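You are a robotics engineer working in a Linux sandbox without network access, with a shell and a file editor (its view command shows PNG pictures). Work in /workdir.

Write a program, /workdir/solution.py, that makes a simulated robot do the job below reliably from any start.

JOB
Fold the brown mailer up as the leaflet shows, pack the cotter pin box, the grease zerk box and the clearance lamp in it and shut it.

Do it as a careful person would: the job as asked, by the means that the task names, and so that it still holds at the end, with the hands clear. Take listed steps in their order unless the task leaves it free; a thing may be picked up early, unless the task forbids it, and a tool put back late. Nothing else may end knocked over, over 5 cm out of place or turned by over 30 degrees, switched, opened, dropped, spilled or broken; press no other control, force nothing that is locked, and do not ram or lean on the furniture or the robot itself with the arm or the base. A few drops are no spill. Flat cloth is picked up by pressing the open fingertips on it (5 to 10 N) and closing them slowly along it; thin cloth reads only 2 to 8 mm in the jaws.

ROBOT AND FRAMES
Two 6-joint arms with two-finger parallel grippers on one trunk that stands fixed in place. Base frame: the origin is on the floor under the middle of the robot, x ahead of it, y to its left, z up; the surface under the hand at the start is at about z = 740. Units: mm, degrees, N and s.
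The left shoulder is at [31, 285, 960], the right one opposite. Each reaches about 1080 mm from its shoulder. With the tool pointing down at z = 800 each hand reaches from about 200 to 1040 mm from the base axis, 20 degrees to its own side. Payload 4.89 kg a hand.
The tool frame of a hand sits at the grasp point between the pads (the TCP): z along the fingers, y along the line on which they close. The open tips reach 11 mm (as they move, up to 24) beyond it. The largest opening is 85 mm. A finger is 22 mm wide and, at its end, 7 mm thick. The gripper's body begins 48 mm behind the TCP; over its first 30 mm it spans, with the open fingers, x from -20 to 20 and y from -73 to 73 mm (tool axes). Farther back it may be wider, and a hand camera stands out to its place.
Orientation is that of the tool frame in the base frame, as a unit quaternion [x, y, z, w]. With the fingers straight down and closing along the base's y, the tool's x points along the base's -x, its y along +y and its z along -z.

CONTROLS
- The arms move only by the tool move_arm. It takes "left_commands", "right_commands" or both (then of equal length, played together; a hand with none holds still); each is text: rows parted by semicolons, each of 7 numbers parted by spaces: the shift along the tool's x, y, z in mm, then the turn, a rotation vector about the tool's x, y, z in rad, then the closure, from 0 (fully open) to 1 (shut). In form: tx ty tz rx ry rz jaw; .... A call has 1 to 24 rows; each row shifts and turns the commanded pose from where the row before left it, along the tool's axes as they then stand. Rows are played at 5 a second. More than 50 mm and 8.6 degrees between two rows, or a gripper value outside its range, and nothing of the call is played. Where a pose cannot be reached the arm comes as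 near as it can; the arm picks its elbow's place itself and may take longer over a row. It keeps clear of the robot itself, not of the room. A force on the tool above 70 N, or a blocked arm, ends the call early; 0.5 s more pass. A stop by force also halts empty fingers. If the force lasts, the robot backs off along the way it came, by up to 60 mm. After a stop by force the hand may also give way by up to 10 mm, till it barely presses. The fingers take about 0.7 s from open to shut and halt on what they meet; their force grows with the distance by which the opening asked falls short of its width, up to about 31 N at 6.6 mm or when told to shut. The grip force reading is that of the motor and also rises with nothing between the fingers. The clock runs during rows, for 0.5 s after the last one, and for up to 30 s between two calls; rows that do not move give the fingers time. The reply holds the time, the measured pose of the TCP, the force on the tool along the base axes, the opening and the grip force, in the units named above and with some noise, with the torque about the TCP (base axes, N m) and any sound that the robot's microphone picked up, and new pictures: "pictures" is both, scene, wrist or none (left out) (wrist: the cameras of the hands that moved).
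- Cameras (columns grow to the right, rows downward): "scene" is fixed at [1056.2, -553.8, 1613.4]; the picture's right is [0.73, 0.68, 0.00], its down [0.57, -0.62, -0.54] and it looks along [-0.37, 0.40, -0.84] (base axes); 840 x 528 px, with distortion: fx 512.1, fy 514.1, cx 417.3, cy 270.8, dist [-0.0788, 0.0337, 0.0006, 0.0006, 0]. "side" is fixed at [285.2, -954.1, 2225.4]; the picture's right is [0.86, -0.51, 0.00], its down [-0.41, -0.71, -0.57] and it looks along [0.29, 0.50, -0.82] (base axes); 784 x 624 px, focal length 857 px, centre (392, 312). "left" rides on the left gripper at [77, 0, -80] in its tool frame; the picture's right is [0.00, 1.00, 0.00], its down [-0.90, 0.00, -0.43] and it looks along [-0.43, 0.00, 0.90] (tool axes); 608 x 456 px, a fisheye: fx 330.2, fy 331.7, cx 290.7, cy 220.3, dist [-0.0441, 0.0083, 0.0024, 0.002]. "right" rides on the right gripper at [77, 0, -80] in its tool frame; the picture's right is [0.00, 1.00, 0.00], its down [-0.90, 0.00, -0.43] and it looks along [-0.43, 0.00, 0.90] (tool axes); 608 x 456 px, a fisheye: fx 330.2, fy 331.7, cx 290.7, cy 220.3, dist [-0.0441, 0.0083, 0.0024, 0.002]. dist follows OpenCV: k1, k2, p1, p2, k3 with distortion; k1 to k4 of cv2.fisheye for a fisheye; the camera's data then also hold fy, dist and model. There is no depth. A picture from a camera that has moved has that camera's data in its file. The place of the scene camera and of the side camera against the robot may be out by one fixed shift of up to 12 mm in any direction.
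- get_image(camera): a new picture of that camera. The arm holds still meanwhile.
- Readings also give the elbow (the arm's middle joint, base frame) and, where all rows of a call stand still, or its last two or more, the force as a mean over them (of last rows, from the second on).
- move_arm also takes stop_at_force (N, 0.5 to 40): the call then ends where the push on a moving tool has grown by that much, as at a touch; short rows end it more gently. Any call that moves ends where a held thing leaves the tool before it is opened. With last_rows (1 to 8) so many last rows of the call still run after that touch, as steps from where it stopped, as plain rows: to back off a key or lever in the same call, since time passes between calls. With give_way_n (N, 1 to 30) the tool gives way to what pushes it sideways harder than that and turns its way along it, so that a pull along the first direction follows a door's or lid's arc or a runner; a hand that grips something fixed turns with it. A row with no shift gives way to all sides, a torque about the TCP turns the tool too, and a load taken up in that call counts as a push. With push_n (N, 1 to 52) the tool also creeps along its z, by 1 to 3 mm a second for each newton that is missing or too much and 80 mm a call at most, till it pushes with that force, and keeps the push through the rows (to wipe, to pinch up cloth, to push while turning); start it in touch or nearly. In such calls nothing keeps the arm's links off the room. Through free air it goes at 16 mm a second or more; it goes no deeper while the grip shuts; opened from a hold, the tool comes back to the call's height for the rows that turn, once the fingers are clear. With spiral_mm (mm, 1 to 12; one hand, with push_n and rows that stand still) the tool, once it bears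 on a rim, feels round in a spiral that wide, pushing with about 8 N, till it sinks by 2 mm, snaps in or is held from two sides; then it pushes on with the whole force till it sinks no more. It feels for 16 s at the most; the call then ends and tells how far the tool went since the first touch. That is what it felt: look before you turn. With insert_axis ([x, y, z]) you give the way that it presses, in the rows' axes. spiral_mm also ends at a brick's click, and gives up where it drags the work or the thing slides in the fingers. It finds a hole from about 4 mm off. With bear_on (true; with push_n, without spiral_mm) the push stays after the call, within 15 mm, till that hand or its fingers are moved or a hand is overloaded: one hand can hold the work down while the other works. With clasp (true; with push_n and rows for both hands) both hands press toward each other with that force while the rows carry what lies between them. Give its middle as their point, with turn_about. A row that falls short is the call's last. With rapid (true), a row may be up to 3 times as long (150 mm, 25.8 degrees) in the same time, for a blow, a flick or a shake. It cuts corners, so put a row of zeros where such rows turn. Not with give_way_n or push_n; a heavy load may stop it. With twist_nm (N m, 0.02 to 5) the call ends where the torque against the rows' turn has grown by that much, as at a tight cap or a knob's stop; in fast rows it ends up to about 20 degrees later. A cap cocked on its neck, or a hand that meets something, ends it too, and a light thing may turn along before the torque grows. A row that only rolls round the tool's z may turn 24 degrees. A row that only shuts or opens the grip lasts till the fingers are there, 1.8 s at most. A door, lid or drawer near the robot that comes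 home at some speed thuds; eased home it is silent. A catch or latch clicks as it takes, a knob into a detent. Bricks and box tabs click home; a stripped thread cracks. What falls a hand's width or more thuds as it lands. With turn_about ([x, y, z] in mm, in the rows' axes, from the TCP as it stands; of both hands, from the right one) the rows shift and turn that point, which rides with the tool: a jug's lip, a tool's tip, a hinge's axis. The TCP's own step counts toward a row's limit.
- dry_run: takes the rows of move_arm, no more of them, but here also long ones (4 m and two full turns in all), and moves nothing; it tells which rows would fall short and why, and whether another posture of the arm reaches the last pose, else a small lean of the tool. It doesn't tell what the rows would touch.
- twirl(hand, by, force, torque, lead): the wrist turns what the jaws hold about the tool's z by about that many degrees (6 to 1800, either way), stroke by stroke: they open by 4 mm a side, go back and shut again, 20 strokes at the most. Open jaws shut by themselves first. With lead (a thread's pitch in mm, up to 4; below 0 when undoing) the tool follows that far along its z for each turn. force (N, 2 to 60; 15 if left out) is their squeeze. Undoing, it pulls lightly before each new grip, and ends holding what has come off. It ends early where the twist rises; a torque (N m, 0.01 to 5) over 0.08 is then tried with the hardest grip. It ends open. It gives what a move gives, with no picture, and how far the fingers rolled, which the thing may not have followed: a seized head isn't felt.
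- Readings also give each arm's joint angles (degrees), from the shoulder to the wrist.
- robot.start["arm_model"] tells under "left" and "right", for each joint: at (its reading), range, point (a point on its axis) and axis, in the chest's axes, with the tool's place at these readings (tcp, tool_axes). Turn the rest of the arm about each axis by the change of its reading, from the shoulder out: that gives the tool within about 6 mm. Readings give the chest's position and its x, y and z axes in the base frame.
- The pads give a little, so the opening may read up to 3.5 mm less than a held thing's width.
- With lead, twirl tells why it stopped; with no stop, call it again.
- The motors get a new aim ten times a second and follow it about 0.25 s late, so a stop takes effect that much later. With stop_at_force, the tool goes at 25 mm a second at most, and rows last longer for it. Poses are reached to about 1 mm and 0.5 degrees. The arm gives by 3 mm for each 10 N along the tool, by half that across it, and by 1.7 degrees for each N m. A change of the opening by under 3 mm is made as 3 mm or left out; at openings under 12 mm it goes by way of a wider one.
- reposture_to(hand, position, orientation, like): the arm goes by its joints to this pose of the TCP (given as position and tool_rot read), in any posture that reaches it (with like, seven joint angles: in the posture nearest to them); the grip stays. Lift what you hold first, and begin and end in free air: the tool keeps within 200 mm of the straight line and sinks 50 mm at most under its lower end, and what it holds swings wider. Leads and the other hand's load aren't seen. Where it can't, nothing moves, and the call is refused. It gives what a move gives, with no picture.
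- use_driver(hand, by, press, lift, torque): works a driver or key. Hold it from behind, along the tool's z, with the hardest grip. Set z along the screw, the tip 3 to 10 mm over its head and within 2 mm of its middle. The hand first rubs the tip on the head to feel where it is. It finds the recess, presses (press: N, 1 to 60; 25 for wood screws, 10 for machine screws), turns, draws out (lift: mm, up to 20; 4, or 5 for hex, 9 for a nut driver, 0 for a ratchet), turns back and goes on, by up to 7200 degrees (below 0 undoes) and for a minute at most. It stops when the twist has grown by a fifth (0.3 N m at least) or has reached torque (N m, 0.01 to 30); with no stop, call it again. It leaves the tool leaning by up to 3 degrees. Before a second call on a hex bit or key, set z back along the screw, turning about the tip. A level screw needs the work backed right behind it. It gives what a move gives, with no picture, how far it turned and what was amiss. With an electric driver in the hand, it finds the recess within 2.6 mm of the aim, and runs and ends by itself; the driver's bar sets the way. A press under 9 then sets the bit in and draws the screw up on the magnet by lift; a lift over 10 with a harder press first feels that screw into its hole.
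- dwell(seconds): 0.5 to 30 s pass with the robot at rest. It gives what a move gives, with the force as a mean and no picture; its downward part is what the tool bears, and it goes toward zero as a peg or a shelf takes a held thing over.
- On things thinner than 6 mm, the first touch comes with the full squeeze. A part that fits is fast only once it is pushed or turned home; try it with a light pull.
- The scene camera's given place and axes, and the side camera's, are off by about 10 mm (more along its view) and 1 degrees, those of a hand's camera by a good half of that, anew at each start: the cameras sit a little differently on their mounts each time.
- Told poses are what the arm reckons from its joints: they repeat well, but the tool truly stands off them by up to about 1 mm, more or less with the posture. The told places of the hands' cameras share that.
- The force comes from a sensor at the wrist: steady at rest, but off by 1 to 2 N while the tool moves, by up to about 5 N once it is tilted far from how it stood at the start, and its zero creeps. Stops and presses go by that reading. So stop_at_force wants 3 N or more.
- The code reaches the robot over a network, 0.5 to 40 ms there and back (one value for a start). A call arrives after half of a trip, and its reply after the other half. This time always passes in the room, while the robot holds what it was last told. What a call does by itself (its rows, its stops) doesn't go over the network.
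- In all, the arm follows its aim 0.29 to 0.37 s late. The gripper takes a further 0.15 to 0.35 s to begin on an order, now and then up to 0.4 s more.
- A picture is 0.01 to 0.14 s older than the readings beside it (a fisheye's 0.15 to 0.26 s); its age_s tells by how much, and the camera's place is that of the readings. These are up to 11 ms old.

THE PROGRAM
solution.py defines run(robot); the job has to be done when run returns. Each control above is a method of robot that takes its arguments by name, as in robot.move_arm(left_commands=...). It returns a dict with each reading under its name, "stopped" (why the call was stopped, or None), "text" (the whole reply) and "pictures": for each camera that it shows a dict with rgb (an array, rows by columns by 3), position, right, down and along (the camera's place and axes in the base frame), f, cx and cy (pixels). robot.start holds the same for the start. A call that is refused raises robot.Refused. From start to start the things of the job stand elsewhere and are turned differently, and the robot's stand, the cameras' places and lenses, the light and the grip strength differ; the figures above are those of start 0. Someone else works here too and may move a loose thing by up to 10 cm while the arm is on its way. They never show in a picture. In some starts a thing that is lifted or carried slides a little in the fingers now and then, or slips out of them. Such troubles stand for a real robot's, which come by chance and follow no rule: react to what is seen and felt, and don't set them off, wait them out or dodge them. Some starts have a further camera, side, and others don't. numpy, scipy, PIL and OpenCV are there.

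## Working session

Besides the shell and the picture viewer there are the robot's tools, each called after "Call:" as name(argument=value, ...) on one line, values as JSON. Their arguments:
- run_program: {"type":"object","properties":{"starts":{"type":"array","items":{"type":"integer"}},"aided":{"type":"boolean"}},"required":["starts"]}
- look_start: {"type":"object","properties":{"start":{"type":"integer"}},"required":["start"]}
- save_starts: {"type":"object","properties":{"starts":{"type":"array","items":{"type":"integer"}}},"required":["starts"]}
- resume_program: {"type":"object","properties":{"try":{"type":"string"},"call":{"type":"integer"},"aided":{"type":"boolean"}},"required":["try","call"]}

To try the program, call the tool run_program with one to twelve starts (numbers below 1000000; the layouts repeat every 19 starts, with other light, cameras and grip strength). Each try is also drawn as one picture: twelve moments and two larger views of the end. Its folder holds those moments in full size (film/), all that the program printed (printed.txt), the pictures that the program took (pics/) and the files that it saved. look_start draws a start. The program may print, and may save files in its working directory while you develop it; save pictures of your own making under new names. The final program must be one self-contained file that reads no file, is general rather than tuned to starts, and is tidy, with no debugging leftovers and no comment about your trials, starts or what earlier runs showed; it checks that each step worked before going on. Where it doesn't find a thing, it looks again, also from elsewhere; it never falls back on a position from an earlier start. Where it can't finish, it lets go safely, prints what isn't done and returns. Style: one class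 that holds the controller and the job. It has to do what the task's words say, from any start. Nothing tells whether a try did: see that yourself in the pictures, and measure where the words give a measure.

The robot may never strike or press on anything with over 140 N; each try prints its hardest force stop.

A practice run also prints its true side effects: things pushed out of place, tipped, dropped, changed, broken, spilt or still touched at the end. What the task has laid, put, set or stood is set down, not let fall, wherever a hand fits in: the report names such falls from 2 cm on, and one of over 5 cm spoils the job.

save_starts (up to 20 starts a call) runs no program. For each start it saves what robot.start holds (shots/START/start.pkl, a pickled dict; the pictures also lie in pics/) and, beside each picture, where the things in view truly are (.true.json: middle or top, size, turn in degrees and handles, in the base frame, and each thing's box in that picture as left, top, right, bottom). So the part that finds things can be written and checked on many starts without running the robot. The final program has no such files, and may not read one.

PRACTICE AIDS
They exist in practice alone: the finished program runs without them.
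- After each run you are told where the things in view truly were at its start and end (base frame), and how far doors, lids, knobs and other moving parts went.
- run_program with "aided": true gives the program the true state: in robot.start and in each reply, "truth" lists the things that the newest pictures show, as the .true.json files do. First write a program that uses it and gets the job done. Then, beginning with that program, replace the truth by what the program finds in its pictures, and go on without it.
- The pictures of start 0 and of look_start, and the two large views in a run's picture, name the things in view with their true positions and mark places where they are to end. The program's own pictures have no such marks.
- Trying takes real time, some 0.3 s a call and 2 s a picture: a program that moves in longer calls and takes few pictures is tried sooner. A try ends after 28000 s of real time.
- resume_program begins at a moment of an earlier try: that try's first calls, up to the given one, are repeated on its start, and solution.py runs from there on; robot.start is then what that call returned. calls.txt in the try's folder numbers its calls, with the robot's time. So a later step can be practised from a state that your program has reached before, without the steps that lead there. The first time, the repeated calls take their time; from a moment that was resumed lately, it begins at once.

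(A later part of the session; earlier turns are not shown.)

```bash
cd /workdir; ls; cat mk.sh; cat dev/lib.py
```

```text
dev
geo.py
last.sh
mk.sh
pics
runs
shots
solution.py
start0
v
#!/bin/bash
cd /workdir; cat dev/lib.py - > solution.py
import numpy as np, cv2, pickle
from scipy.spatial.transform import Rotation as Rot
np.set_printoptions(precision=1, suppress=True, linewidth=200)
A = np.array
def unit(v):
    v = A(v, float); return v / np.linalg.norm(v)
def frame(z, y):
    z = unit(z); y = A(y, float); y = unit(y - z * (y @ z))
    return np.column_stack([np.cross(y, z), y, z])
def rz(d): return Rot.from_euler('z', d, degrees=True).as_matrix()
def rax(ax, d): return Rot.from_rotvec(unit(ax) * np.radians(d)).as_matrix()
SH = {'front wall':'F','back wall':'B','left front ear':'lfe','right front ear':'rfe','left back ear':'lbe','right back ear':'rbe',
      'left outer wall':'lo','left wall top':'lt','left inner wall':'li','right outer wall':'ro','right wall top':'rt','right inner wall':'ri',
      'lid':'LID','left lid wing':'lw','right lid wing':'rw','tuck flap':'tuck'}
class Dev:
    def __init__(s, robot):
        s.robot = robot; s.r = robot.start; s.T = {}
        s.p = {}; s.R = {}; s.j = {}
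        for h in ('left', 'right'):
            s.sync(h); s.j[h] = float(np.clip(1 - s.r[h + '_grip_width'] / 85, 0, 1))
        s.note(s.r)
    def sync(s, h):
        s.p[h] = A(s.r[h + '_position'], float); s.R[h] = Rot.from_quat(s.r[h + '_tool_rot']).as_matrix()
    def note(s, r):
        s.new = {}
        for t in r.get('truth') or []:
            s.T[t['name']] = t; s.new[t['name']] = t
    def angles(s):
        out = ' '.join('%s=%.0f' % (v, s.new['brown mailer ' + k]['now']) for k, v in SH.items() if 'brown mailer ' + k in s.new)
        m = s.new.get('brown mailer')
        return out + (' | %s yaw %s tilt %s' % (m['centre'], m['yaw'], m['tilt']) if m else '')
    def look(s, tag='', cams=('scene',)):
        new = {}
        for c in cams:
            r = s.robot.get_image(camera=c); s.note(r); new.update(s.new)
        s.new = new
        print(tag, s.angles())
        return r
    def st(s, tag, h):
        r = s.r
        print(tag, h, 't=%.1f' % r['clock'], 'p', A(r[h + '_position']), 'err', A(r[h + '_position']) - s.p[h], 'F', A(r[h + '_ft_force']), 'w', r[h + '_grip_width'], r['stopped'] or '')
    def rows(s, h, poses):
        p, R = s.p[h], s.R[h]; out = []
        for q, Q, j in poses:
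            t = R.T @ (q - p); w = Rot.from_matrix(R.T @ Q).as_rotvec()
            out.append('%.3f %.3f %.3f %.5f %.5f %.5f %.3f' % (*t, *w, j)); p, R = q, Q
        return '; '.join(out)
    def line(s, h, p=None, R=None, j=None, step=40, turn=8, n=1, frm=None):
        p0, R0, j0 = frm or (s.p[h], s.R[h], s.j[h])
        p = p0 if p is None else A(p, float); R = R0 if R is None else R; j = j0 if j is None else j
        w = Rot.from_matrix(R0.T @ R).as_rotvec()
        n = max(n, int(np.ceil(np.linalg.norm(p - p0) / step)), int(np.ceil(np.degrees(np.linalg.norm(w)) / turn)))
        return [(p0 + (p - p0) * k / n, R0 @ Rot.from_rotvec(w * k / n).as_matrix(), j) for k in range(1, n + 1)]
    def chain(s, h, ways, step=40, turn=8):
        out = []; cur = (s.p[h], s.R[h], s.j[h])
        for w in ways:
            w = list(w) + [None] * (3 - len(w))
            out += s.line(h, w[0], w[1], w[2], step, turn, frm=cur); cur = out[-1]
        return out
    def play(s, paths, **kw):
        paths = {h: s.line(h, *v[0], step=45, turn=8.3) + v[1:] for h, v in paths.items()}
        n = max(len(v) for v in paths.values())
        paths = {h: v + [v[-1]] * (n - len(v)) for h, v in paths.items()}
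        for i in range(0, n, 24):
            a = {h + '_commands': s.rows(h, v[i:i + 24]) for h, v in paths.items()}
            s.r = s.robot.move_arm(**a, **kw); s.note(s.r)
            for h, v in paths.items():
                s.p[h], s.R[h], s.j[h] = v[i:i + 24][-1]
            extra = s.r['text'].split('chest axes')[1].split('\n')[1:]
            extra = [l[:260] for l in extra if l.strip() and 'changed by as much' not in l]
            if extra: print('   >>', extra)
            for h in paths:
                e = np.linalg.norm(A(s.r[h + '_position']) - s.p[h])
                if s.r['stopped'] or 'push_n' in kw or (extra and e > 3): s.sync(h)
                elif e > 5: print('   off', h, e)
            if s.r['stopped']:
                if 'stop_at_force' not in kw and 'limit' in s.r['stopped']: raise SystemExit('force stop')
                break
        return s.r
    def go(s, h, p=None, R=None, j=None, step=40, turn=8, n=1, **kw):
        return s.play({h: s.line(h, p, R, j, step, turn, n)}, **kw)
    def mailer(s):
        m = s.T['brown mailer']; c = A(m['centre'], float); c[2] = 740
        yaw = m['yaw']
        s.c = c; s.M = rz(yaw); return c, s.M
    def W(s, u, v, w): return s.c + s.M @ A([u, v, w], float)
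    def L(s, p): return s.M.T @ (A(p) - s.c)
    def tool(s, z, x):
        """rotation from tool z and x given in the mailer frame"""
        z = unit(s.M @ A(z, float)); x = s.M @ A(x, float); x = unit(x - z * (x @ z))
        return np.column_stack([x, np.cross(z, x), z])
    def tcp(s, uvw, R, off=(0, 0, 24)):
        return s.W(*uvw) - R @ A(off, float)
    def F(s, h): return s.M.T @ A(s.r[h + '_ft_force'])
    def tip(s, h, off=(0, 0, 24)):
        return s.L(A(s.r[h + '_position']) + Rot.from_quat(s.r[h + '_tool_rot']).as_matrix() @ A(off, float))
def sin(d): return np.sin(np.radians(d))
def cos(d): return np.cos(np.radians(d))
def ztip(w): return np.sqrt(57.5**2-(w/2-5.7)**2)-33.2
DOWN = A([0,0,-1.])
def lean(du=0, dv=0):
    """tool z for a hand whose body leans du degrees toward +u and dv toward +v"""
    return unit([-np.tan(np.radians(du)), -np.tan(np.radians(dv)), -1])
def hold(d, h, uv, R, o, w, n=35):
    d.go(h, d.tcp((*uv,15),R,o), R, 1-w/85); 
    if np.linalg.norm(A(d.r[h+'_position'])-d.p[h])>3: d.st('SHORT',h)
    d.go(h, d.tcp((*uv,-5),R,o), step=2, stop_at_force=4)
    d.go(h, n=6, push_n=n, bear_on=True, insert_axis=list(R.T@DOWN))
def rep(d, tag, h, o=(0,0,24), cams=('scene',)):
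    d.look('%s %s F%s %s'%(tag, d.tip(h,o), d.F(h), (d.r['stopped'] or '')[:60]), cams)
def settle(d, *hs):
    """re-base the commanded pose on the reading, in free air"""
    d.r = d.robot.dwell(seconds=0.5)
    for h in hs: d.sync(h)
def release(d, h, up=45):
    d.go(h, d.p[h]+[0,0,up], step=15); settle(d, h)
def square(d, goal):
    R=frame(DOWN,[0,1,0]); P={'left':(-205,0),'right':(205,0)}
    for k in range(4):
        d.mailer(); a=-90-d.T['brown mailer']['yaw']; t=A([*goal,740])-d.c
        if abs(a)<1 and np.linalg.norm(t)<5: break
        a*=1.3; t*=1.3
        d.play({h: d.chain(h,[(d.tcp((*P[h],60),R),R,1.),(d.tcp((*P[h],10),R),)]) for h in P})
        d.play({h: d.line(h,d.tcp((*P[h],-1),R),n=3)+[(d.c+t*s+rz(a*s)@(d.tcp((*P[h],-1),R)-d.c), R, 1.) for s in np.linspace(0,1,13)] for h in P})
        d.play({h: d.line(h,d.p[h]+[0,0,60]) for h in P}); d.look('dragged',('scene',))
    d.mailer()
def bpt(a,u,r,off=0):
    """point of the back wall plane at angle a, off = distance behind its outer face"""
    return A([u,56.5+r*cos(a)+(1.5+off)*sin(a),1.5+r*sin(a)-(1.5+off)*cos(a)])
def fpt(a,u,r,off=0):
    return bpt(a,u,r,off)*[1,-1,1]
def arc(d,h,pose,a0,a1,step=6,w=2,**kw):
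    n=max(1,int(np.ceil(abs(a1-a0)/step)))
    return d.play({h:[pose(x) for x in np.linspace(a0,a1,n+1)[1:]]+[pose(a1)]*w},**kw)
I=np.interp
TIP=A([(sx*x,sy*y,z) for x,y,z in ((9,6,0),(11,7,-4),(10,12,-6)) for sx in (1,-1) for sy in (1,-1)],float)
HAND={1:'right',-1:'left'}
def touch(d,P,n,R,gap=0):
    n=d.M@n
    return d.W(*P)+n*(max(-(TIP@R.T)@n)+gap)-R[:,2]*24
def earface(s,e,wall,a,r,h):
    """e=+1 back, -1 front"""
    up=A([0,e*cos(wall),sin(wall)]); inn=A([0,-e*sin(wall),cos(wall)]); out=A([s,0,0.])
    n=out*sin(a)-inn*cos(a)
    return A([s*94.8,e*56.5,1.5])+up*h+(out*cos(a)+inn*sin(a))*r+1.5*n, n
def ang(d,k): return d.T['brown mailer '+k]['now']
def finger(w,k):
    """outline of one fingertip (k=+-1: on which side of the tool's y)"""
    return A([(x,k*(w/2+y),ztip(w)+z) for x in (-10,10) for y,z in ((0,0),(7,0),(12,-6))],float)
def touch1(d,P,n,R,w,k):
    n=d.M@n; F=finger(w,k); c=A([0,k*(w/2+3.5),ztip(w)])
    return d.W(*P)+n*max(-((F-c)@R.T)@n)-R@c
def earsteps(d,s):
    h=HAND[s]
    def back(a):
        R=d.tool(-unit([s*I(a,[0,60,110,160],[.77,.77,.55,.25]),I(a,[0,40,75,110,160],[.25,.12,-.17,-.33,-.38]),I(a,[0,60,110,160],[.58,.58,.78,.9])]),[0,-1,I(a,[0,90],[.5,0])])
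        return touch(d,*earface(s,1,I(a,[0,60,100,160],[85,89,85,72]),a,I(a,[0,60,160],[40,41,40]),I(a,[0,75,130],[17,17,30])),R),R,1.
    def front(a):
        R=d.tool(lean(s*I(a,[0,90,160],[25,25,20]),I(a,[0,90,160],[-15,-10,3])),[0,-1,0])
        return touch(d,*earface(s,-1,90,a,39,44),R),R,1.
    p,R,_=back(-22)
    d.play({h:d.chain(h,[(d.tcp((220*s,-40,130),R),R,1.),(p+d.M@[60*s,10,45],),(p,)])})
    arc(d,h,back,-22,160,step=10); rep(d,'back ear',h)
    d.robot.dwell(seconds=5)
    arc(d,h,back,160,70,step=10); rep(d,'rest',h)
    p,R,_=front(-30)
    d.play({h:d.chain(h,[(d.p[h]+d.M@[50*s,0,75],),(p+d.M@[20*s,-5,60],R),(p,)])})
    arc(d,h,front,-30,157,step=10); rep(d,'front ear',h)
    d.robot.dwell(seconds=3)
    arc(d,h,front,157,70,step=10); rep(d,'rest',h)
    d.go(h,d.p[h]+d.M@[50*s,0,55])
def nudge(d,s):
    h=HAND[s]; R=d.tool(-unit([.8*s,.45,.4]),[0,0,1])
    def nud(a): return touch(d,bpt(a,70*s,110),A([0,sin(a),-cos(a)]),R),R,1.
    p,R,_=nud(55)
    d.play({h:d.chain(h,[(p+d.M@[130*s,0,40],R),(p,)])})
    arc(d,h,nud,55,100); arc(d,h,nud,100,70); rep(d,'nudged',h)
    d.go(h,d.p[h]+d.M@[140*s,0,30])
def raise_side(d,s):
    h,o=HAND[s],HAND[-s]; V=-25
    R=d.tool(lean(45*s,0),[0,-1,0]); dd=A([s*.707,0,.707]); m=A([-s*.707,0,.707])
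    def lift(a):
        if a<=45:
            E=A([s*(98.2+150*cos(a)+1.5*sin(a)),V,150*sin(a)]); tip=E-I(a,[14,45],[18,25])*dd-12*m
            return d.tcp(tip,R),R,1.
        n=A([s*sin(a),0,-cos(a)])
        return touch(d,A([s*(98.2+125*cos(a)),V,1.5+125*sin(a)])+1.5*n,n,R),R,1.
    p,R,_=lift(14); g,G=d.p[o].copy(),d.R[o].copy()
    def tilt(a):
        Q=rax(d.M@[0,-s,0],a); c=d.W(-s*99,0,0); return c+Q@(g-c),Q@G,1.
    d.play({h:d.chain(h,[(p+d.M@[45*s,0,60],R),(p+d.M@[45*s,0,0],)])})
    arc(d,o,tilt,0,8,step=2); rep(d,'tilted',h)
    d.go(h,p,step=15); arc(d,o,tilt,8,0,step=2); rep(d,'on finger',h)
    arc(d,h,lift,14,97); rep(d,97,h)
def roll_side(d,s):
    h,o=HAND[s],HAND[-s]; V=-5
    def roll(f,w=58):
        R=d.tool(lean(s*I(f,[100,150],[15,0]),-5),[0,-1,0])
        t=min(f*.75,90)
        S=A([s*(98.2-6.8*sin(t)),V,74.6+6.8*cos(t)]); n=A([s*cos(f),0,sin(f)]); r=I(f,[0,90,180],[50,48,45])
        return touch1(d,S+r*A([-s*sin(f),0,cos(f)])+1.5*n,n,R,w,s),R,1-w/85
    p,R,_=roll(15,0)
    d.go(h,p,R)
    p,R,j=roll(35)
    d.go(h,p,R,j,n=3); d.go(h,n=3); rep(d,35,h)
    arc(d,h,roll,35,125); rep(d,125,h,cams=('scene',o))
    R=d.tool(lean(0,-5),[0,-1,0])
    for w,z in ((46,32),(37,24),(29,17),(20,13),(10,14)):
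        d.go(h,d.tcp((s*(100-w/2),V,z),R,(0,0,ztip(w))),R,1-w/85,n=2); d.go(h,n=1)
    d.go(h,j=1.,n=3); rep(d,'shut %s'%d.r[h+'_grip_width'],h)
    d.go(h,j=.7,n=3); rep(d,'open',h)
    d.go(h,d.tcp((s*95,V,90),R)); d.go(h,d.tcp((s*90,V,84),R),j=1.,n=4)
    d.go(h,d.tcp((s*90,V,65),R),step=1.5,stop_at_force=20); rep(d,'pressed',h)
    d.go(h,d.p[h]+[0,0,50]); d.look('',('scene',))
def grip_front(d,s):
    o=HAND[-s]; RL=d.tool(lean(-25*s,0),[-s,0,0])
    d.play({o:d.chain(o,[(d.tcp((-110*s,-58,140),RL),RL,.55),(d.tcp((-70*s,-58,110),RL),),(d.tcp((-38*s,-57,37),RL),)])})
    d.go(o,j=1.,n=2); d.go(o,d.tcp((-38*s,-56.5,36),RL),n=2); rep(d,'grip',o); d.mailer()
def ungrip(d,o):
    d.go(o,j=.6,n=3); d.go(o,d.p[o]-d.R[o][:,2]*90)
def pack(d,h,name,u0,u1):
    t=d.T[name]; L,W,H=t['size']; c=A([*t['centre'][:2],740.]); yaw=(t['yaw']+90)%180-90
    RP=d.tool(lean(0,-12),[0,-1,0]); R=rz(yaw-(d.T['brown mailer']['yaw']+90))@RP
    off=A([0,0,ztip(W)]); j=lambda w:1-w/85; z=5
    d.play({h:d.chain(h,[([*d.p[h][:2],max(d.p[h][2],1020)],None,j(W+24)),(c+[0,0,280],R),(c+[0,0,z]-R@off,)])})
    d.go(h,j=j(W-2.5),n=3); d.st('gripped',h); print(d.r[h+'_finger_force'])
    d.play({h:d.chain(h,[(d.p[h]+[0,0,130],),(d.tcp((-170*(1 if h=='left' else -1),-30,130),RP,off),RP),(d.tcp((u0,-10,110),RP,off),),(d.tcp((u0,4,z+3+8),RP,off),)])}); d.st('over',h)
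    d.go(h,d.tcp((u0,4,z+3-2),RP,off),step=1,stop_at_force=3); d.st('down',h); print(d.tip(h,off))
    d.go(h,j=j(W+8),n=3); d.go(h,d.p[h]+[0,0,25])
    if u1!=u0:
        k=np.sign(u1); d.go(h,j=1.,n=3)
        d.play({h:d.chain(h,[(d.tcp((u0-k*(W/2+18),4,32),RP),),(d.tcp((u0-k*(W/2+18),4,9),RP),),(d.tcp((u1-k*(W/2+11),4,9),RP),),(d.tcp((u1-k*(W/2+16),4,12),RP),)],step=8)})
    d.play({h:d.chain(h,[(d.tcp((0,-15,110),RP),),(d.tcp((-220*(1 if h=='left' else -1),-30,150),RP),)])})
    d.look('',('scene','side',h)); t=d.T[name]; print(name,d.L(t['centre']),t['yaw'],t['tilt'])
```

```bash
cd /workdir; for r in 018 019 024; do echo "=== $r"; sed -n '/^def run/,$p' runs/${r}_start12/solution.py; done; for r in 025 026 027 028; do echo "=== $r"; sed -n '/^def run/,$p' runs/${r}_start12/solution.py; done; ls runs
```

```text
=== 018
def run(robot):
    d = Dev(robot); d.look(); d.mailer()
    square(d,(578,-40))
    RD=d.tool(DOWN,[0,-1,0])
    def pose(a,u=58):
        dv=unit([.85,np.interp(a,[15,90,140],[.1,.3,.1]),np.interp(a,[15,90,140],[.45,.4,.6])])
        R=d.tool(-dv,[0,0,1]); n=A([0,sin(a),-cos(a)])
        return d.tcp(bpt(a,u,196,11+max(0,-(dv@n))*28),R),R,1.
    p,R,_=pose(10)
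    d.play({'left':d.chain('left',[(d.tcp((-40,-120,60),RD),RD),(d.tcp((-40,-120,10),RD),)]),
            'right':d.chain('right',[(d.tcp((130,270,110),R),R),(d.tcp((120,262,22),R),)])})
    d.st('r','right')
    for w in (-4,-8,-12,-16):
        d.go('left',d.tcp((-40,-120,w),RD),step=4); rep(d,'seesaw','left')
    d.go('right',d.tcp((58,254,18),R),step=15); rep(d,'under','right')
    d.go('left',d.tcp((-40,-120,50),RD),step=8); rep(d,'up','left')
    RL=d.tool(lean(-50,-10),[0,-1,0])
    d.go('left',d.tcp((-65,-10,60),RL),RL)
    d.go('left',d.tcp((-65,-10,15),RL))
    d.go('left',d.tcp((-65,-10,0),RL),step=2,stop_at_force=6)
    d.go('left', n=6, push_n=35, bear_on=True, insert_axis=list(RL.T@DOWN)); rep(d,'held','left')
    a0=12
    for a in (30,50,70,85,100):
        d.play({'right':[pose(x) for x in np.linspace(a0,a,5)[1:]]+[pose(a)]*2}); a0=a; rep(d,'B%d'%a,'right')
    d.play({'right':[pose(x) for x in np.linspace(a0,40,9)[1:]]}); rep(d,'rest','right',cams=('scene','side'))
=== 019
def run(robot):
    d = Dev(robot); d.look(); d.mailer()
    def lid(a,u=58):
        dv=unit([.85,np.interp(a,[15,90,140],[.1,.3,.1]),np.interp(a,[15,90,140],[.45,.4,.6])])
        R=d.tool(-dv,[0,0,1]); n=A([0,sin(a),-cos(a)])
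        return d.tcp(bpt(a,u,196,11+max(0,-(dv@n))*28),R),R,1.
    RF=d.tool(lean(15,-28),[0,-1,0])
    def front(a):
        R=d.tool(lean(15,np.interp(a,[90,150],[-28,-5])),[0,-1,0])
        r=np.interp(a,[0,70,100],[72,72,62]); s=np.interp(a,[0,40,70,100],[18,13,10,0])
        return d.tcp(fpt(a,35,r),R,(-11,0,24-s)),R,1.
    p,R,_=front(-8)
    d.play({'right': d.chain('right',[(d.p['right']+d.M@[110,10,20],),(d.tcp((200,100,150),R),),(d.tcp((100,-150,80),R),R),(p+d.M@[0,-30,60],),(p+d.M@[0,-30,0],),(p,)])}); rep(d,'under','right')
    arc(d,'right',front,-8,100); rep(d,100,'right')
    arc(d,'right',front,100,45); rep(d,45,'right')
    release(d,'left',20)
    RL=d.tool(lean(-30,0),[0,-1,0])
    d.go('left',d.tcp((-190,0,40),RL),RL)
    hold(d,'left',(-190,0),RL,(0,0,24),0,40); rep(d,'held','left')
    p,R,_=lid(35)
    d.play({'right': d.chain('right',[(d.p['right']+d.M@[0,-10,70],),(d.tcp((200,0,170),R),),(p+d.M@[130,10,20],R),(p,)])}); rep(d,'under','right')
    arc(d,'right',lid,35,130); rep(d,130,'right')
    arc(d,'right',lid,130,140); rep(d,140,'right')
    arc(d,'right',lid,140,148); rep(d,148,'right')
    robot.dwell(seconds=10)
    arc(d,'right',lid,148,65); rep(d,'rest','right')
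    p,R,_=front(50)
    d.play({'right': d.chain('right',[(d.p['right']+d.M@[140,10,0],),(d.tcp((200,0,200),R),),(p+d.M@[30,-20,70],R),(p+d.M@[0,-10,0],),(p,)])}); rep(d,'under','right')
    arc(d,'right',front,50,135); rep(d,135,'right')
    arc(d,'right',front,135,150); rep(d,150,'right')
    robot.dwell(seconds=10)
    arc(d,'right',front,150,65); rep(d,'rest','right')
=== 024
def run(robot):
    d = Dev(robot); d.look(); d.mailer(); d.j['left']=1.
    def lid(a,k=0):
        dv=unit((1-k)*A([.85,I(a,[15,90,140],[.1,.3,.1]),I(a,[15,90,140],[.45,.4,.6])])+k*A([I(a,[80,140],[.62,.55]),I(a,[80,140],[.68,.3]),I(a,[80,140],[.4,.78])]))
        R=d.tool(-dv,[0,0,1]); n=A([0,sin(a),-cos(a)])
        return touch(d,bpt(a,58-8*k,196-136*k),n,R,max(0,-(dv@n))*28),R,1.
    def front(a):
        R=d.tool(lean(15,np.interp(a,[90,150],[-28,-5])),[0,-1,0])
        r=np.interp(a,[0,70,100],[72,72,62]); s=np.interp(a,[0,40,70,100],[18,13,10,0])
        return d.tcp(fpt(a,35,r),R,(-11,0,24-s)),R,1.
    arc(d,'right',lid,35,128,w=0); arc(d,'right',lambda k:lid(128,k),0,1,step=.12); rep(d,128,'right')
    wall=lambda a:lid(a,1)
    arc(d,'right',wall,128,145); rep(d,145,'right',cams=('scene','left','right'))
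    arc(d,'right',wall,145,152); rep(d,152,'right',cams=('scene','left','right'))
    robot.dwell(seconds=10)
    arc(d,'right',wall,152,75); rep(d,'rest','right')
    p,R,_=front(50)
    d.play({'right': d.chain('right',[(d.p['right']+d.M@[150,20,40],),(d.tcp((220,0,200),R),),(p+d.M@[30,-20,70],R),(p+d.M@[0,-10,0],),(p,)])})
    arc(d,'right',front,50,150); rep(d,150,'right')
    robot.dwell(seconds=10)
    arc(d,'right',front,150,65); rep(d,'rest','right')
    s=1; h,o=HAND[s],HAND[-s]
    d.go('right',d.p['right']+d.M@[60,-10,80])
    release(d,'left',60); d.look(); d.mailer()
    RL=d.tool(lean(-25*s,0),[-s,0,0])
    d.play({o:d.chain(o,[(d.tcp((-190*s,-20,130),RL),RL,.55),(d.tcp((-70*s,-58,110),RL),),(d.tcp((-45*s,-58,37),RL),)])})
    d.go(o,j=1.,n=2); d.go(o,d.tcp((-45*s,-56.5,36),RL),n=2); rep(d,'grip',o); d.mailer()
    earsteps(d,s); nudge(d,s); raise_side(d,s); roll_side(d,s)
=== 025
def run(robot):
    d = Dev(robot); d.look(); d.mailer(); s=1; h,o=HAND[s],HAND[-s]; d.j[o]=1.; V=-3
    R=d.tool(lean(0,-5),[0,-1,0])
    for w,z in ((48,34),(38,25),(30,17),(24,13),(17,13),(10,14)):
        d.go(h,d.tcp((s*(100-w/2),V,z),R,(0,0,ztip(w))),R,1-w/85,n=2); d.go(h,n=2); rep(d,'w%d %s'%(w,d.r[h+'_grip_width']),h,cams=('scene',o))
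    d.go(h,j=1.,n=3); rep(d,'shut %s'%d.r[h+'_grip_width'],h)
    d.go(h,d.p[h]+[0,0,2],n=3); rep(d,'up %s'%d.r[h+'_grip_width'],h)
    d.go(h,d.p[h]+[0,0,-4],n=3); rep(d,'down %s'%d.r[h+'_grip_width'],h)
    d.go(h,j=.6,n=3); rep(d,'open',h)
    d.go(h,d.p[h]+[0,0,90]); d.look('',('scene','side',h))
=== 026
def run(robot):
    d = Dev(robot); d.look(); d.mailer(); s=1; h,o=HAND[s],HAND[-s]; d.j[o]=1.; V=-3
    R=d.tool(lean(0,-5),[0,-1,0])
    d.go(h,d.tcp((s*92,V,86),R),R,1.,n=4)
    for z in (79,78,77,76,75,74,72,70,68,66):
        d.go(h,d.tcp((s*92,V,z),R),n=2); rep(d,'z%d'%z,h,cams=('scene',o))
    d.go(h,d.p[h]+[0,0,60],j=0.); d.look('',('scene','side',h))
    d.go(h,d.tcp((40*s,0,110),R),d.tool(lean(-10*s,-5),[-s,0,0])); d.look('',(h,))
=== 027
def run(robot):
    d = Dev(robot); d.look(); d.mailer(); d.j['left']=1.
    ungrip(d,'left'); d.go('left',d.p['left']+d.M@[-120,0,0])
    s=-1; grip_front(d,s); earsteps(d,s); raise_side(d,s); roll_side(d,s); ungrip(d,'right'); d.look('',('scene','side','left','right'))
=== 028
def run(robot):
    d = Dev(robot); d.look('',('scene','side')); d.mailer()
    d.go('right',d.p['right']+d.M@[170,0,40])
    pack(d,'left','cotter pin box',-15,-48); pack(d,'left','grease zerk box',15,50); pack(d,'right','clearance lamp',2,2)
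002_start12
003_start12
004_start12
005_start12
006_start12
007_start12
008_start12
009_start12
010_start12
011_start12
012_start12
013_start12
014_start12
015_start12
016_start12
017_start12
018_start12
019_start12
020_start12
021_start12
022_start12
023_start12
024_start12
025_start12
026_start12
027_start12
028_start12
```

```bash
cd /workdir; cat dev/clr.py; cat dev/cam.py; cat dev/mont.py; ls dev; nproc; free -g
```

```text
"""offline clearance model, everything in the mailer frame"""
import numpy as np, cv2
from scipy.spatial.transform import Rotation as Rot
from scipy.spatial import cKDTree
A=np.array
def ztip(w): return np.sqrt(57.5**2-(w/2-5.7)**2)-33.2
def rax(ax,d): return Rot.from_rotvec(A(ax,float)/np.linalg.norm(ax)*np.radians(d)).as_matrix()
def box(x,y,z,d=4):
    g=[np.linspace(a,b,max(2,int(abs(b-a)/d)+1)) for a,b in (x,y,z)]
    P=np.stack(np.meshgrid(*g,indexing='ij'),-1)
    m=np.zeros(P.shape[:3],bool); m[[0,-1]]=1; m[:,[0,-1]]=1; m[:,:,[0,-1]]=1
    return P[m]
def hand(w):
    """parts in the tool frame"""
    t=ztip(w); h=w/2; out={}
    for s,n in ((1,'+'),(-1,'-')):
        f=[box((-11,11),(h,h+7),(t-5,t),3),box((-11,11),(h,h+12),(t-43,t-5),3)]
        k=[]
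        zs=np.arange(t-45,-78,-3.)
        for z in zs:
            a=np.interp(-z,[45-t,71,78],[0,1,1])
            yo=np.interp(a,[0,1],[h+30,63+(w/85)*10]); yi=np.interp(-z,[45-t,48,78],[h,0,0]); xw=np.interp(a,[0,.3,1],[14,19,20])
            k.append(box((-xw,xw),(yi,yo),(z,z-.1),4))
        out['f'+n]=np.vstack(f)*[1,s,1]; out['k'+n]=np.vstack(k)*[1,s,1]
    th=np.radians(np.arange(0,360,8)); 
    out['body']=np.vstack([np.c_[r*np.cos(th),r*np.sin(th),np.full(len(th),z)] for z in np.arange(-78,-262,-6.) for r in [38 if z>-165 else 45]])
    out['cam']=box((37,98),(-21,21),(-126,-68),5); out['sbox']=box((-60,-35),(-20,20),(-126,-81),5)
    return out
def mir(P): return [(-u,v) for u,v in P]
EAR=[(94.8,58.5),(141,58.5),(145.5,63),(145.5,111),(120,125),(94.8,127)]
WING=[(86.8,130.5),(106,135),(135,158),(152,190),(153,207),(86.8,232)]
def rectp(u0,u1,v0,v1): return [(u0,v0),(u1,v0),(u1,v1),(u0,v1)]
PAN={'floor':(None,None,None,rectp(-98.2,98.2,-56.5,56.5)),
 'F':('floor',(0,-56.5),(-1,0,0),rectp(-95,95,-129.5,-56.5)),'B':('floor',(0,56.5),(1,0,0),rectp(-95,95,56.5,129.5)),
 'LID':('B',(0,129.5),(1,0,0),rectp(-86.8,86.8,129.5,239)),'tuck':('LID',(0,239),(1,0,0),rectp(-82,82,239,305))}
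for s,n in ((1,'r'),(-1,'l')):
    m=(lambda P:P) if s>0 else mir; ax=(0,-s,0)
    PAN[n+'fe']=('F',(s*94.8,0),ax,m([(u,-v) for u,v in EAR])); PAN[n+'be']=('B',(s*94.8,0),ax,m(EAR))
    PAN[n+'o']=('floor',(s*98.2,0),ax,m(rectp(98.2,171.3,-57,57))); PAN[n+'t']=(n+'o',(s*171.3,0),ax,m(rectp(171.3,178.1,-53,53)))
    PAN[n+'i']=(n+'t',(s*178.1,0),ax,m([(178.1,-53),(247,-50),(247,50),(178.1,53)])); PAN[n+'w']=('LID',(s*86.8,0),ax,m(WING))
def xf(n,ang):
    par,pt,ax,_=PAN[n]
    if par is None: return np.eye(3),np.zeros(3)
    R,t=xf(par,ang); Q=rax(ax,ang.get(n,0)); p=A([*pt,1.5])
    return R@Q,t+R@(p-Q@p)
def pt(n,ang,u,v,w=1.5):
    R,t=xf(n,ang); return t+R@A([u,v,w],float)
def pdist(poly,P):
    poly=A(poly,float); a=poly; b=np.roll(poly,-1,0); e=b-a
    d=P[:,None,:2]-a; t=np.clip((d*e).sum(-1)/(e*e).sum(-1),0,1)
    dd=np.linalg.norm(d-t[...,None]*e,axis=-1).min(1)
    cr=e[:,0]*d[...,1]-e[:,1]*d[...,0]; ins=(cr>=0).all(1)|(cr<=0).all(1)
    return np.hypot(np.where(ins,0,dd),P[:,2]-1.5)-1.5
def clear(p,R,w,ang,lim=15,other=None):
    H={k:v@R.T+p for k,v in hand(w).items()}; out=[]
    for n in PAN:
        Q,t=xf(n,ang)
        for k,P in H.items():
            d=pdist(PAN[n][3],(P-t)@Q).min()
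            if d<lim: out.append((d,k+':'+n))
    for k,P in H.items():
        if P[:,2].min()<lim: out.append((P[:,2].min(),k+':table'))
    if other:
        O=np.vstack([v@other[1].T+other[0] for v in hand(other[2]).values()])
        d=cKDTree(O).query(np.vstack(list(H.values())))[0].min()
        if d<60: out.append((d,'HANDS'))
    return ' '.join('%s=%.0f'%(n,d) for d,n in sorted(out))
def unit(v): v=A(v,float); return v/np.linalg.norm(v)
def tool(z,x):
    z=unit(z); x=A(x,float); x=unit(x-z*(x@z)); return np.column_stack([x,np.cross(z,x),z])
def lean(du=0,dv=0): return unit([-np.tan(np.radians(du)),-np.tan(np.radians(dv)),-1])
def sin(d): return np.sin(np.radians(d))
def cos(d): return np.cos(np.radians(d))
TIP=A([(sx*x,sy*y,z) for x,y,z in ((9,6,0),(11,7,-4),(10,12,-6)) for sx in (1,-1) for sy in (1,-1)],float)
def touch(P,n,R,gap=0):
    """TCP for a shut hand whose tip bears on the face through P with outward normal n"""
    off=max(-(TIP@R.T)@n)
    return A(P)+n*(off+gap)-R[:,2]*24
def face(name,ang,u,v):
    Q,t=xf(name,ang); return t+Q@A([u,v,0.]),-Q[:,2]
def drop(s,*keys): return ' '.join(x for x in s.split() if not any(k in x for k in keys))
import numpy as np, cv2, json
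def project(c, P):
    P = np.asarray(P, float) - np.asarray(c['position'])
    x, y, z = P @ np.asarray(c['right']), P @ np.asarray(c['down']), P @ np.asarray(c['along'])
    fy = c.get('fy', c['f']); k = c.get('dist')
    if c.get('model') == 'fisheye':
        r = np.hypot(x, y) + 1e-9; t = np.arctan2(r, z); t2 = t * t
        d = t * (1 + t2 * (k[0] + t2 * (k[1] + t2 * (k[2] + t2 * k[3])))) / r
        a, b = x * d, y * d
    else:
        z = np.maximum(z, 1e-3); a, b = x / z, y / z
        if k is not None:
            r2 = a * a + b * b; g = 1 + r2 * (k[0] + r2 * (k[1] + r2 * k[4]))
            a, b = a * g + 2 * k[2] * a * b + k[3] * (r2 + 2 * a * a), b * g + k[2] * (r2 + 2 * b * b) + 2 * k[3] * a * b
    return np.stack([c['f'] * a + c['cx'], fy * b + c['cy']], -1)
def load(f):
    c = json.load(open(f.replace('.png', '.json'))); c['bgr'] = cv2.imread(f); return c
def rect(c, o, ex, ey, xr, yr, s):
    xs = np.arange(xr[0], xr[1], 1 / s); ys = np.arange(yr[1], yr[0], -1 / s)
    X, Y = np.meshgrid(xs, ys)
    P = np.asarray(o, float) + X[..., None] * np.asarray(ex, float) + Y[..., None] * np.asarray(ey, float)
    uv = project(c, P).astype(np.float32)
    return cv2.remap(c['bgr'], uv[..., 0], uv[..., 1], cv2.INTER_CUBIC)
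def grid(im, xr, yr, s, d=20):
    o = im.copy()
    for x in range(int(np.ceil(xr[0] / d)) * d, xr[1], d):
        u = int((x - xr[0]) * s); cv2.line(o, (u, 0), (u, im.shape[0]), (0, 0, 255), 1)
    for y in range(int(np.ceil(yr[0] / d)) * d, yr[1], d):
        v = int((yr[1] - y) * s); cv2.line(o, (0, v), (im.shape[1], v), (0, 0, 255), 1)
    o = cv2.addWeighted(o, .3, im, .7, 0)
    for x in range(int(np.ceil(xr[0] / d)) * d, xr[1], d):
        cv2.putText(o, str(x), (int((x - xr[0]) * s) - 10, 12), 0, .35, (255, 0, 0), 1)
    for y in range(int(np.ceil(yr[0] / d)) * d, yr[1], d):
        cv2.putText(o, str(y), (0, int((yr[1] - y) * s) + 4), 0, .35, (255, 0, 0), 1)
    return o
import sys,cv2,numpy as np
def mont(files,out='/workdir/v/a.png',cols=2,h=456):
    ims=[]
    for f in files:
        crop=None
        if '@' in f: f,c=f.split('@'); crop=[int(x) for x in c.split(',')]
        im=cv2.imread(f)
        if crop: im=im[crop[1]:crop[3],crop[0]:crop[2]]
        im=cv2.resize(im,(int(im.shape[1]*h/im.shape[0]),h),interpolation=cv2.INTER_CUBIC); cv2.putText(im,f.split('/')[-1],(5,14),0,.5,(0,0,255),1); ims.append(im)
    rows=[np.hstack(ims[i:i+cols]) for i in range(0,len(ims),cols)]; W=max(r.shape[1] for r in rows)
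    cv2.imwrite(out,np.vstack([np.pad(r,((0,0),(0,W-r.shape[1]),(0,0))) for r in rows]))
if __name__=='__main__': mont(sys.argv[3:],cols=int(sys.argv[1]),h=int(sys.argv[2]))
cam.py
clr.py
lib.py
mont.py
2
               total        used        free      shared  buff/cache   available
Mem:               3           0           3           0           0           3
Swap:              0           0           0
```

```bash
cd /workdir; ls runs/027_start12 runs/027_start12/pics | tail -30; ls start0/pics pics v | head -60; cat last.sh; tail -20 runs/027_start12/printed.txt
```

```text
261_scene.json
261_scene.png
265_scene.json
265_scene.png
268_scene.json
268_scene.png
270_scene.json
270_scene.png
274_scene.json
274_scene.png
276_scene.json
276_scene.png
277_right.json
277_right.png
289_scene.json
289_scene.png
291_scene.json
291_scene.png
295_scene.json
295_scene.png
297_scene.json
297_scene.png
300_scene.json
300_scene.png
301_side.json
301_side.png
302_left.json
302_left.png
303_right.json
303_right.png
pics:

start0/pics:
000_left.json
000_left.png
000_right.json
000_right.png
000_scene.json
000_scene.png
000_side.json
000_side.png

v:
a.png
leaf.png
m1.png
m2.png
#!/bin/bash
ls -d /workdir/runs/* | sort | tail -1
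 F=90 B=88 lfe=-9 rfe=90 rbe=90 lo=0 ro=90 rt=93 ri=86 LID=1 rw=1 | [573.0, -40.0, 742.0] yaw -89.0 tilt 0
grip [ 38.  -56.4  36.7] F[0.3 0.1 3.2]  F=90 B=88 lfe=-9 rfe=90 rbe=90 li=0 ro=90 rt=93 ri=86 LID=1 rw=1 | [573.0, -40.0, 742.0] yaw -89.0 tilt 0
back ear [-61.3  43.8  36.9] F[-0.9 -2.4  0.1]  F=90 B=89 rfe=90 lbe=172 rbe=90 lo=0 ro=90 rt=93 ri=86 LID=1 lw=0 | [575.0, -41.0, 741.0] yaw -90.0 tilt 0
rest [-118.1   21.5   20.4] F[ 0.7  0.8 -1.2]  F=90 lfe=-9 rfe=90 lbe=101 rbe=90 lo=0 lt=0 li=0 ro=90 rt=93 ri=86 | [573.0, -40.0, 742.0] yaw -89.0 tilt 0
front ear [-65.2 -28.8  46.1] F[-0.6  1.3 -0.7]  F=90 B=89 lfe=155 rfe=90 lbe=101 rbe=90 lo=0 ro=90 rt=93 ri=86 lw=0 | [573.0, -40.0, 742.0] yaw -89.0 tilt 0
rest [-118.8  -24.6   45.6] F[ 0.8  1.3 -0.8]  F=90 lfe=89 rfe=90 lbe=101 rbe=90 lo=0 lt=0 ro=90 rt=93 ri=86 lw=0 | [573.0, -40.0, 742.0] yaw -89.0 tilt 0
tilted [-284.9  -25.7   15.1] F[ 0.6  1.5 -0.8]  F=90 B=89 lfe=89 rfe=90 rbe=90 lt=0 li=0 ro=90 rt=93 ri=86 LID=1 | [573.0, -41.0, 755.0] yaw -89.0 tilt 8
on finger [-239.9  -25.5   15.3] F[-0.6  0.5 -1.2]  F=90 B=89 rfe=90 rbe=90 lo=10 lt=5 li=5 ro=90 rt=93 ri=86 LID=1 | [573.0, -40.0, 742.0] yaw -89.0 tilt 0
97 [-88.3 -25.9 126.7] F[-0.6  1.7 -0.4]  F=90 lfe=90 rfe=90 rbe=90 lo=90 lt=8 li=7 ro=90 rt=93 ri=86 lw=0 | [573.0, -40.0, 742.0] yaw -89.0 tilt 0
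35 [-100.7   -5.4  111.1] F[-1.1  0.2  1.1]  F=90 lfe=90 rfe=90 rbe=90 lo=90 lt=20 li=13 ro=90 rt=93 ri=86 lw=0 | [573.0, -40.0, 742.0] yaw -89.0 tilt 0
125 [-81.9  -4.9  43.4] F[0.5 1.8 2. ]  F=90 lfe=90 rfe=90 lbe=99 lo=90 lt=89 li=33 ro=90 rt=93 ri=86 lw=0 | [573.0, -40.0, 742.0] yaw -89.0 tilt 0
   >> ['heard: click, click', 'stopped in row 1 (left hand): the held thing left the tool; the commanded pose is now the measured one']
shut 9.1 [-94.9  -5.   14.1] F[-1.  -0.2 -0.3]  F=90 lfe=90 rfe=90 lbe=90 rbe=90 lo=90 lt=81 li=99 ro=90 rt=93 ri=86 | [573.0, -40.0, 742.0] yaw -89.0 tilt 0
open [-94.9  -5.   14.1] F[ 0.2 -0.  -0.5]  F=90 lfe=90 rfe=90 lbe=90 rbe=90 lo=90 lt=81 li=98 ro=90 rt=93 ri=86 | [573.0, -40.0, 742.0] yaw -89.0 tilt 0
pressed [-89.4  -4.7  75.6] F[ 0.3 -0.8  3.5] stopped in row 13 (left hand): the force on the tool changed F=90 lfe=90 rfe=90 lbe=90 lo=90 lt=95 li=86 ro=90 rt=93 ri=86 lw=0 | [573.0, -40.0, 742.0] yaw -89.0 tilt 0
 F=90 rfe=90 rbe=90 lo=90 lt=94 li=85 ro=90 rt=93 ri=86 LID=1 lw=0 | [573.0, -40.0, 742.0] yaw -89.0 tilt 0
 lfe=90 rfe=90 lbe=90 lo=90 lt=94 li=85 ro=90 rt=93 ri=86 LID=1 lw=0 rw=1 tuck=1 | [572.0, -40.0, 741.0] yaw -89.0 tilt 0
```

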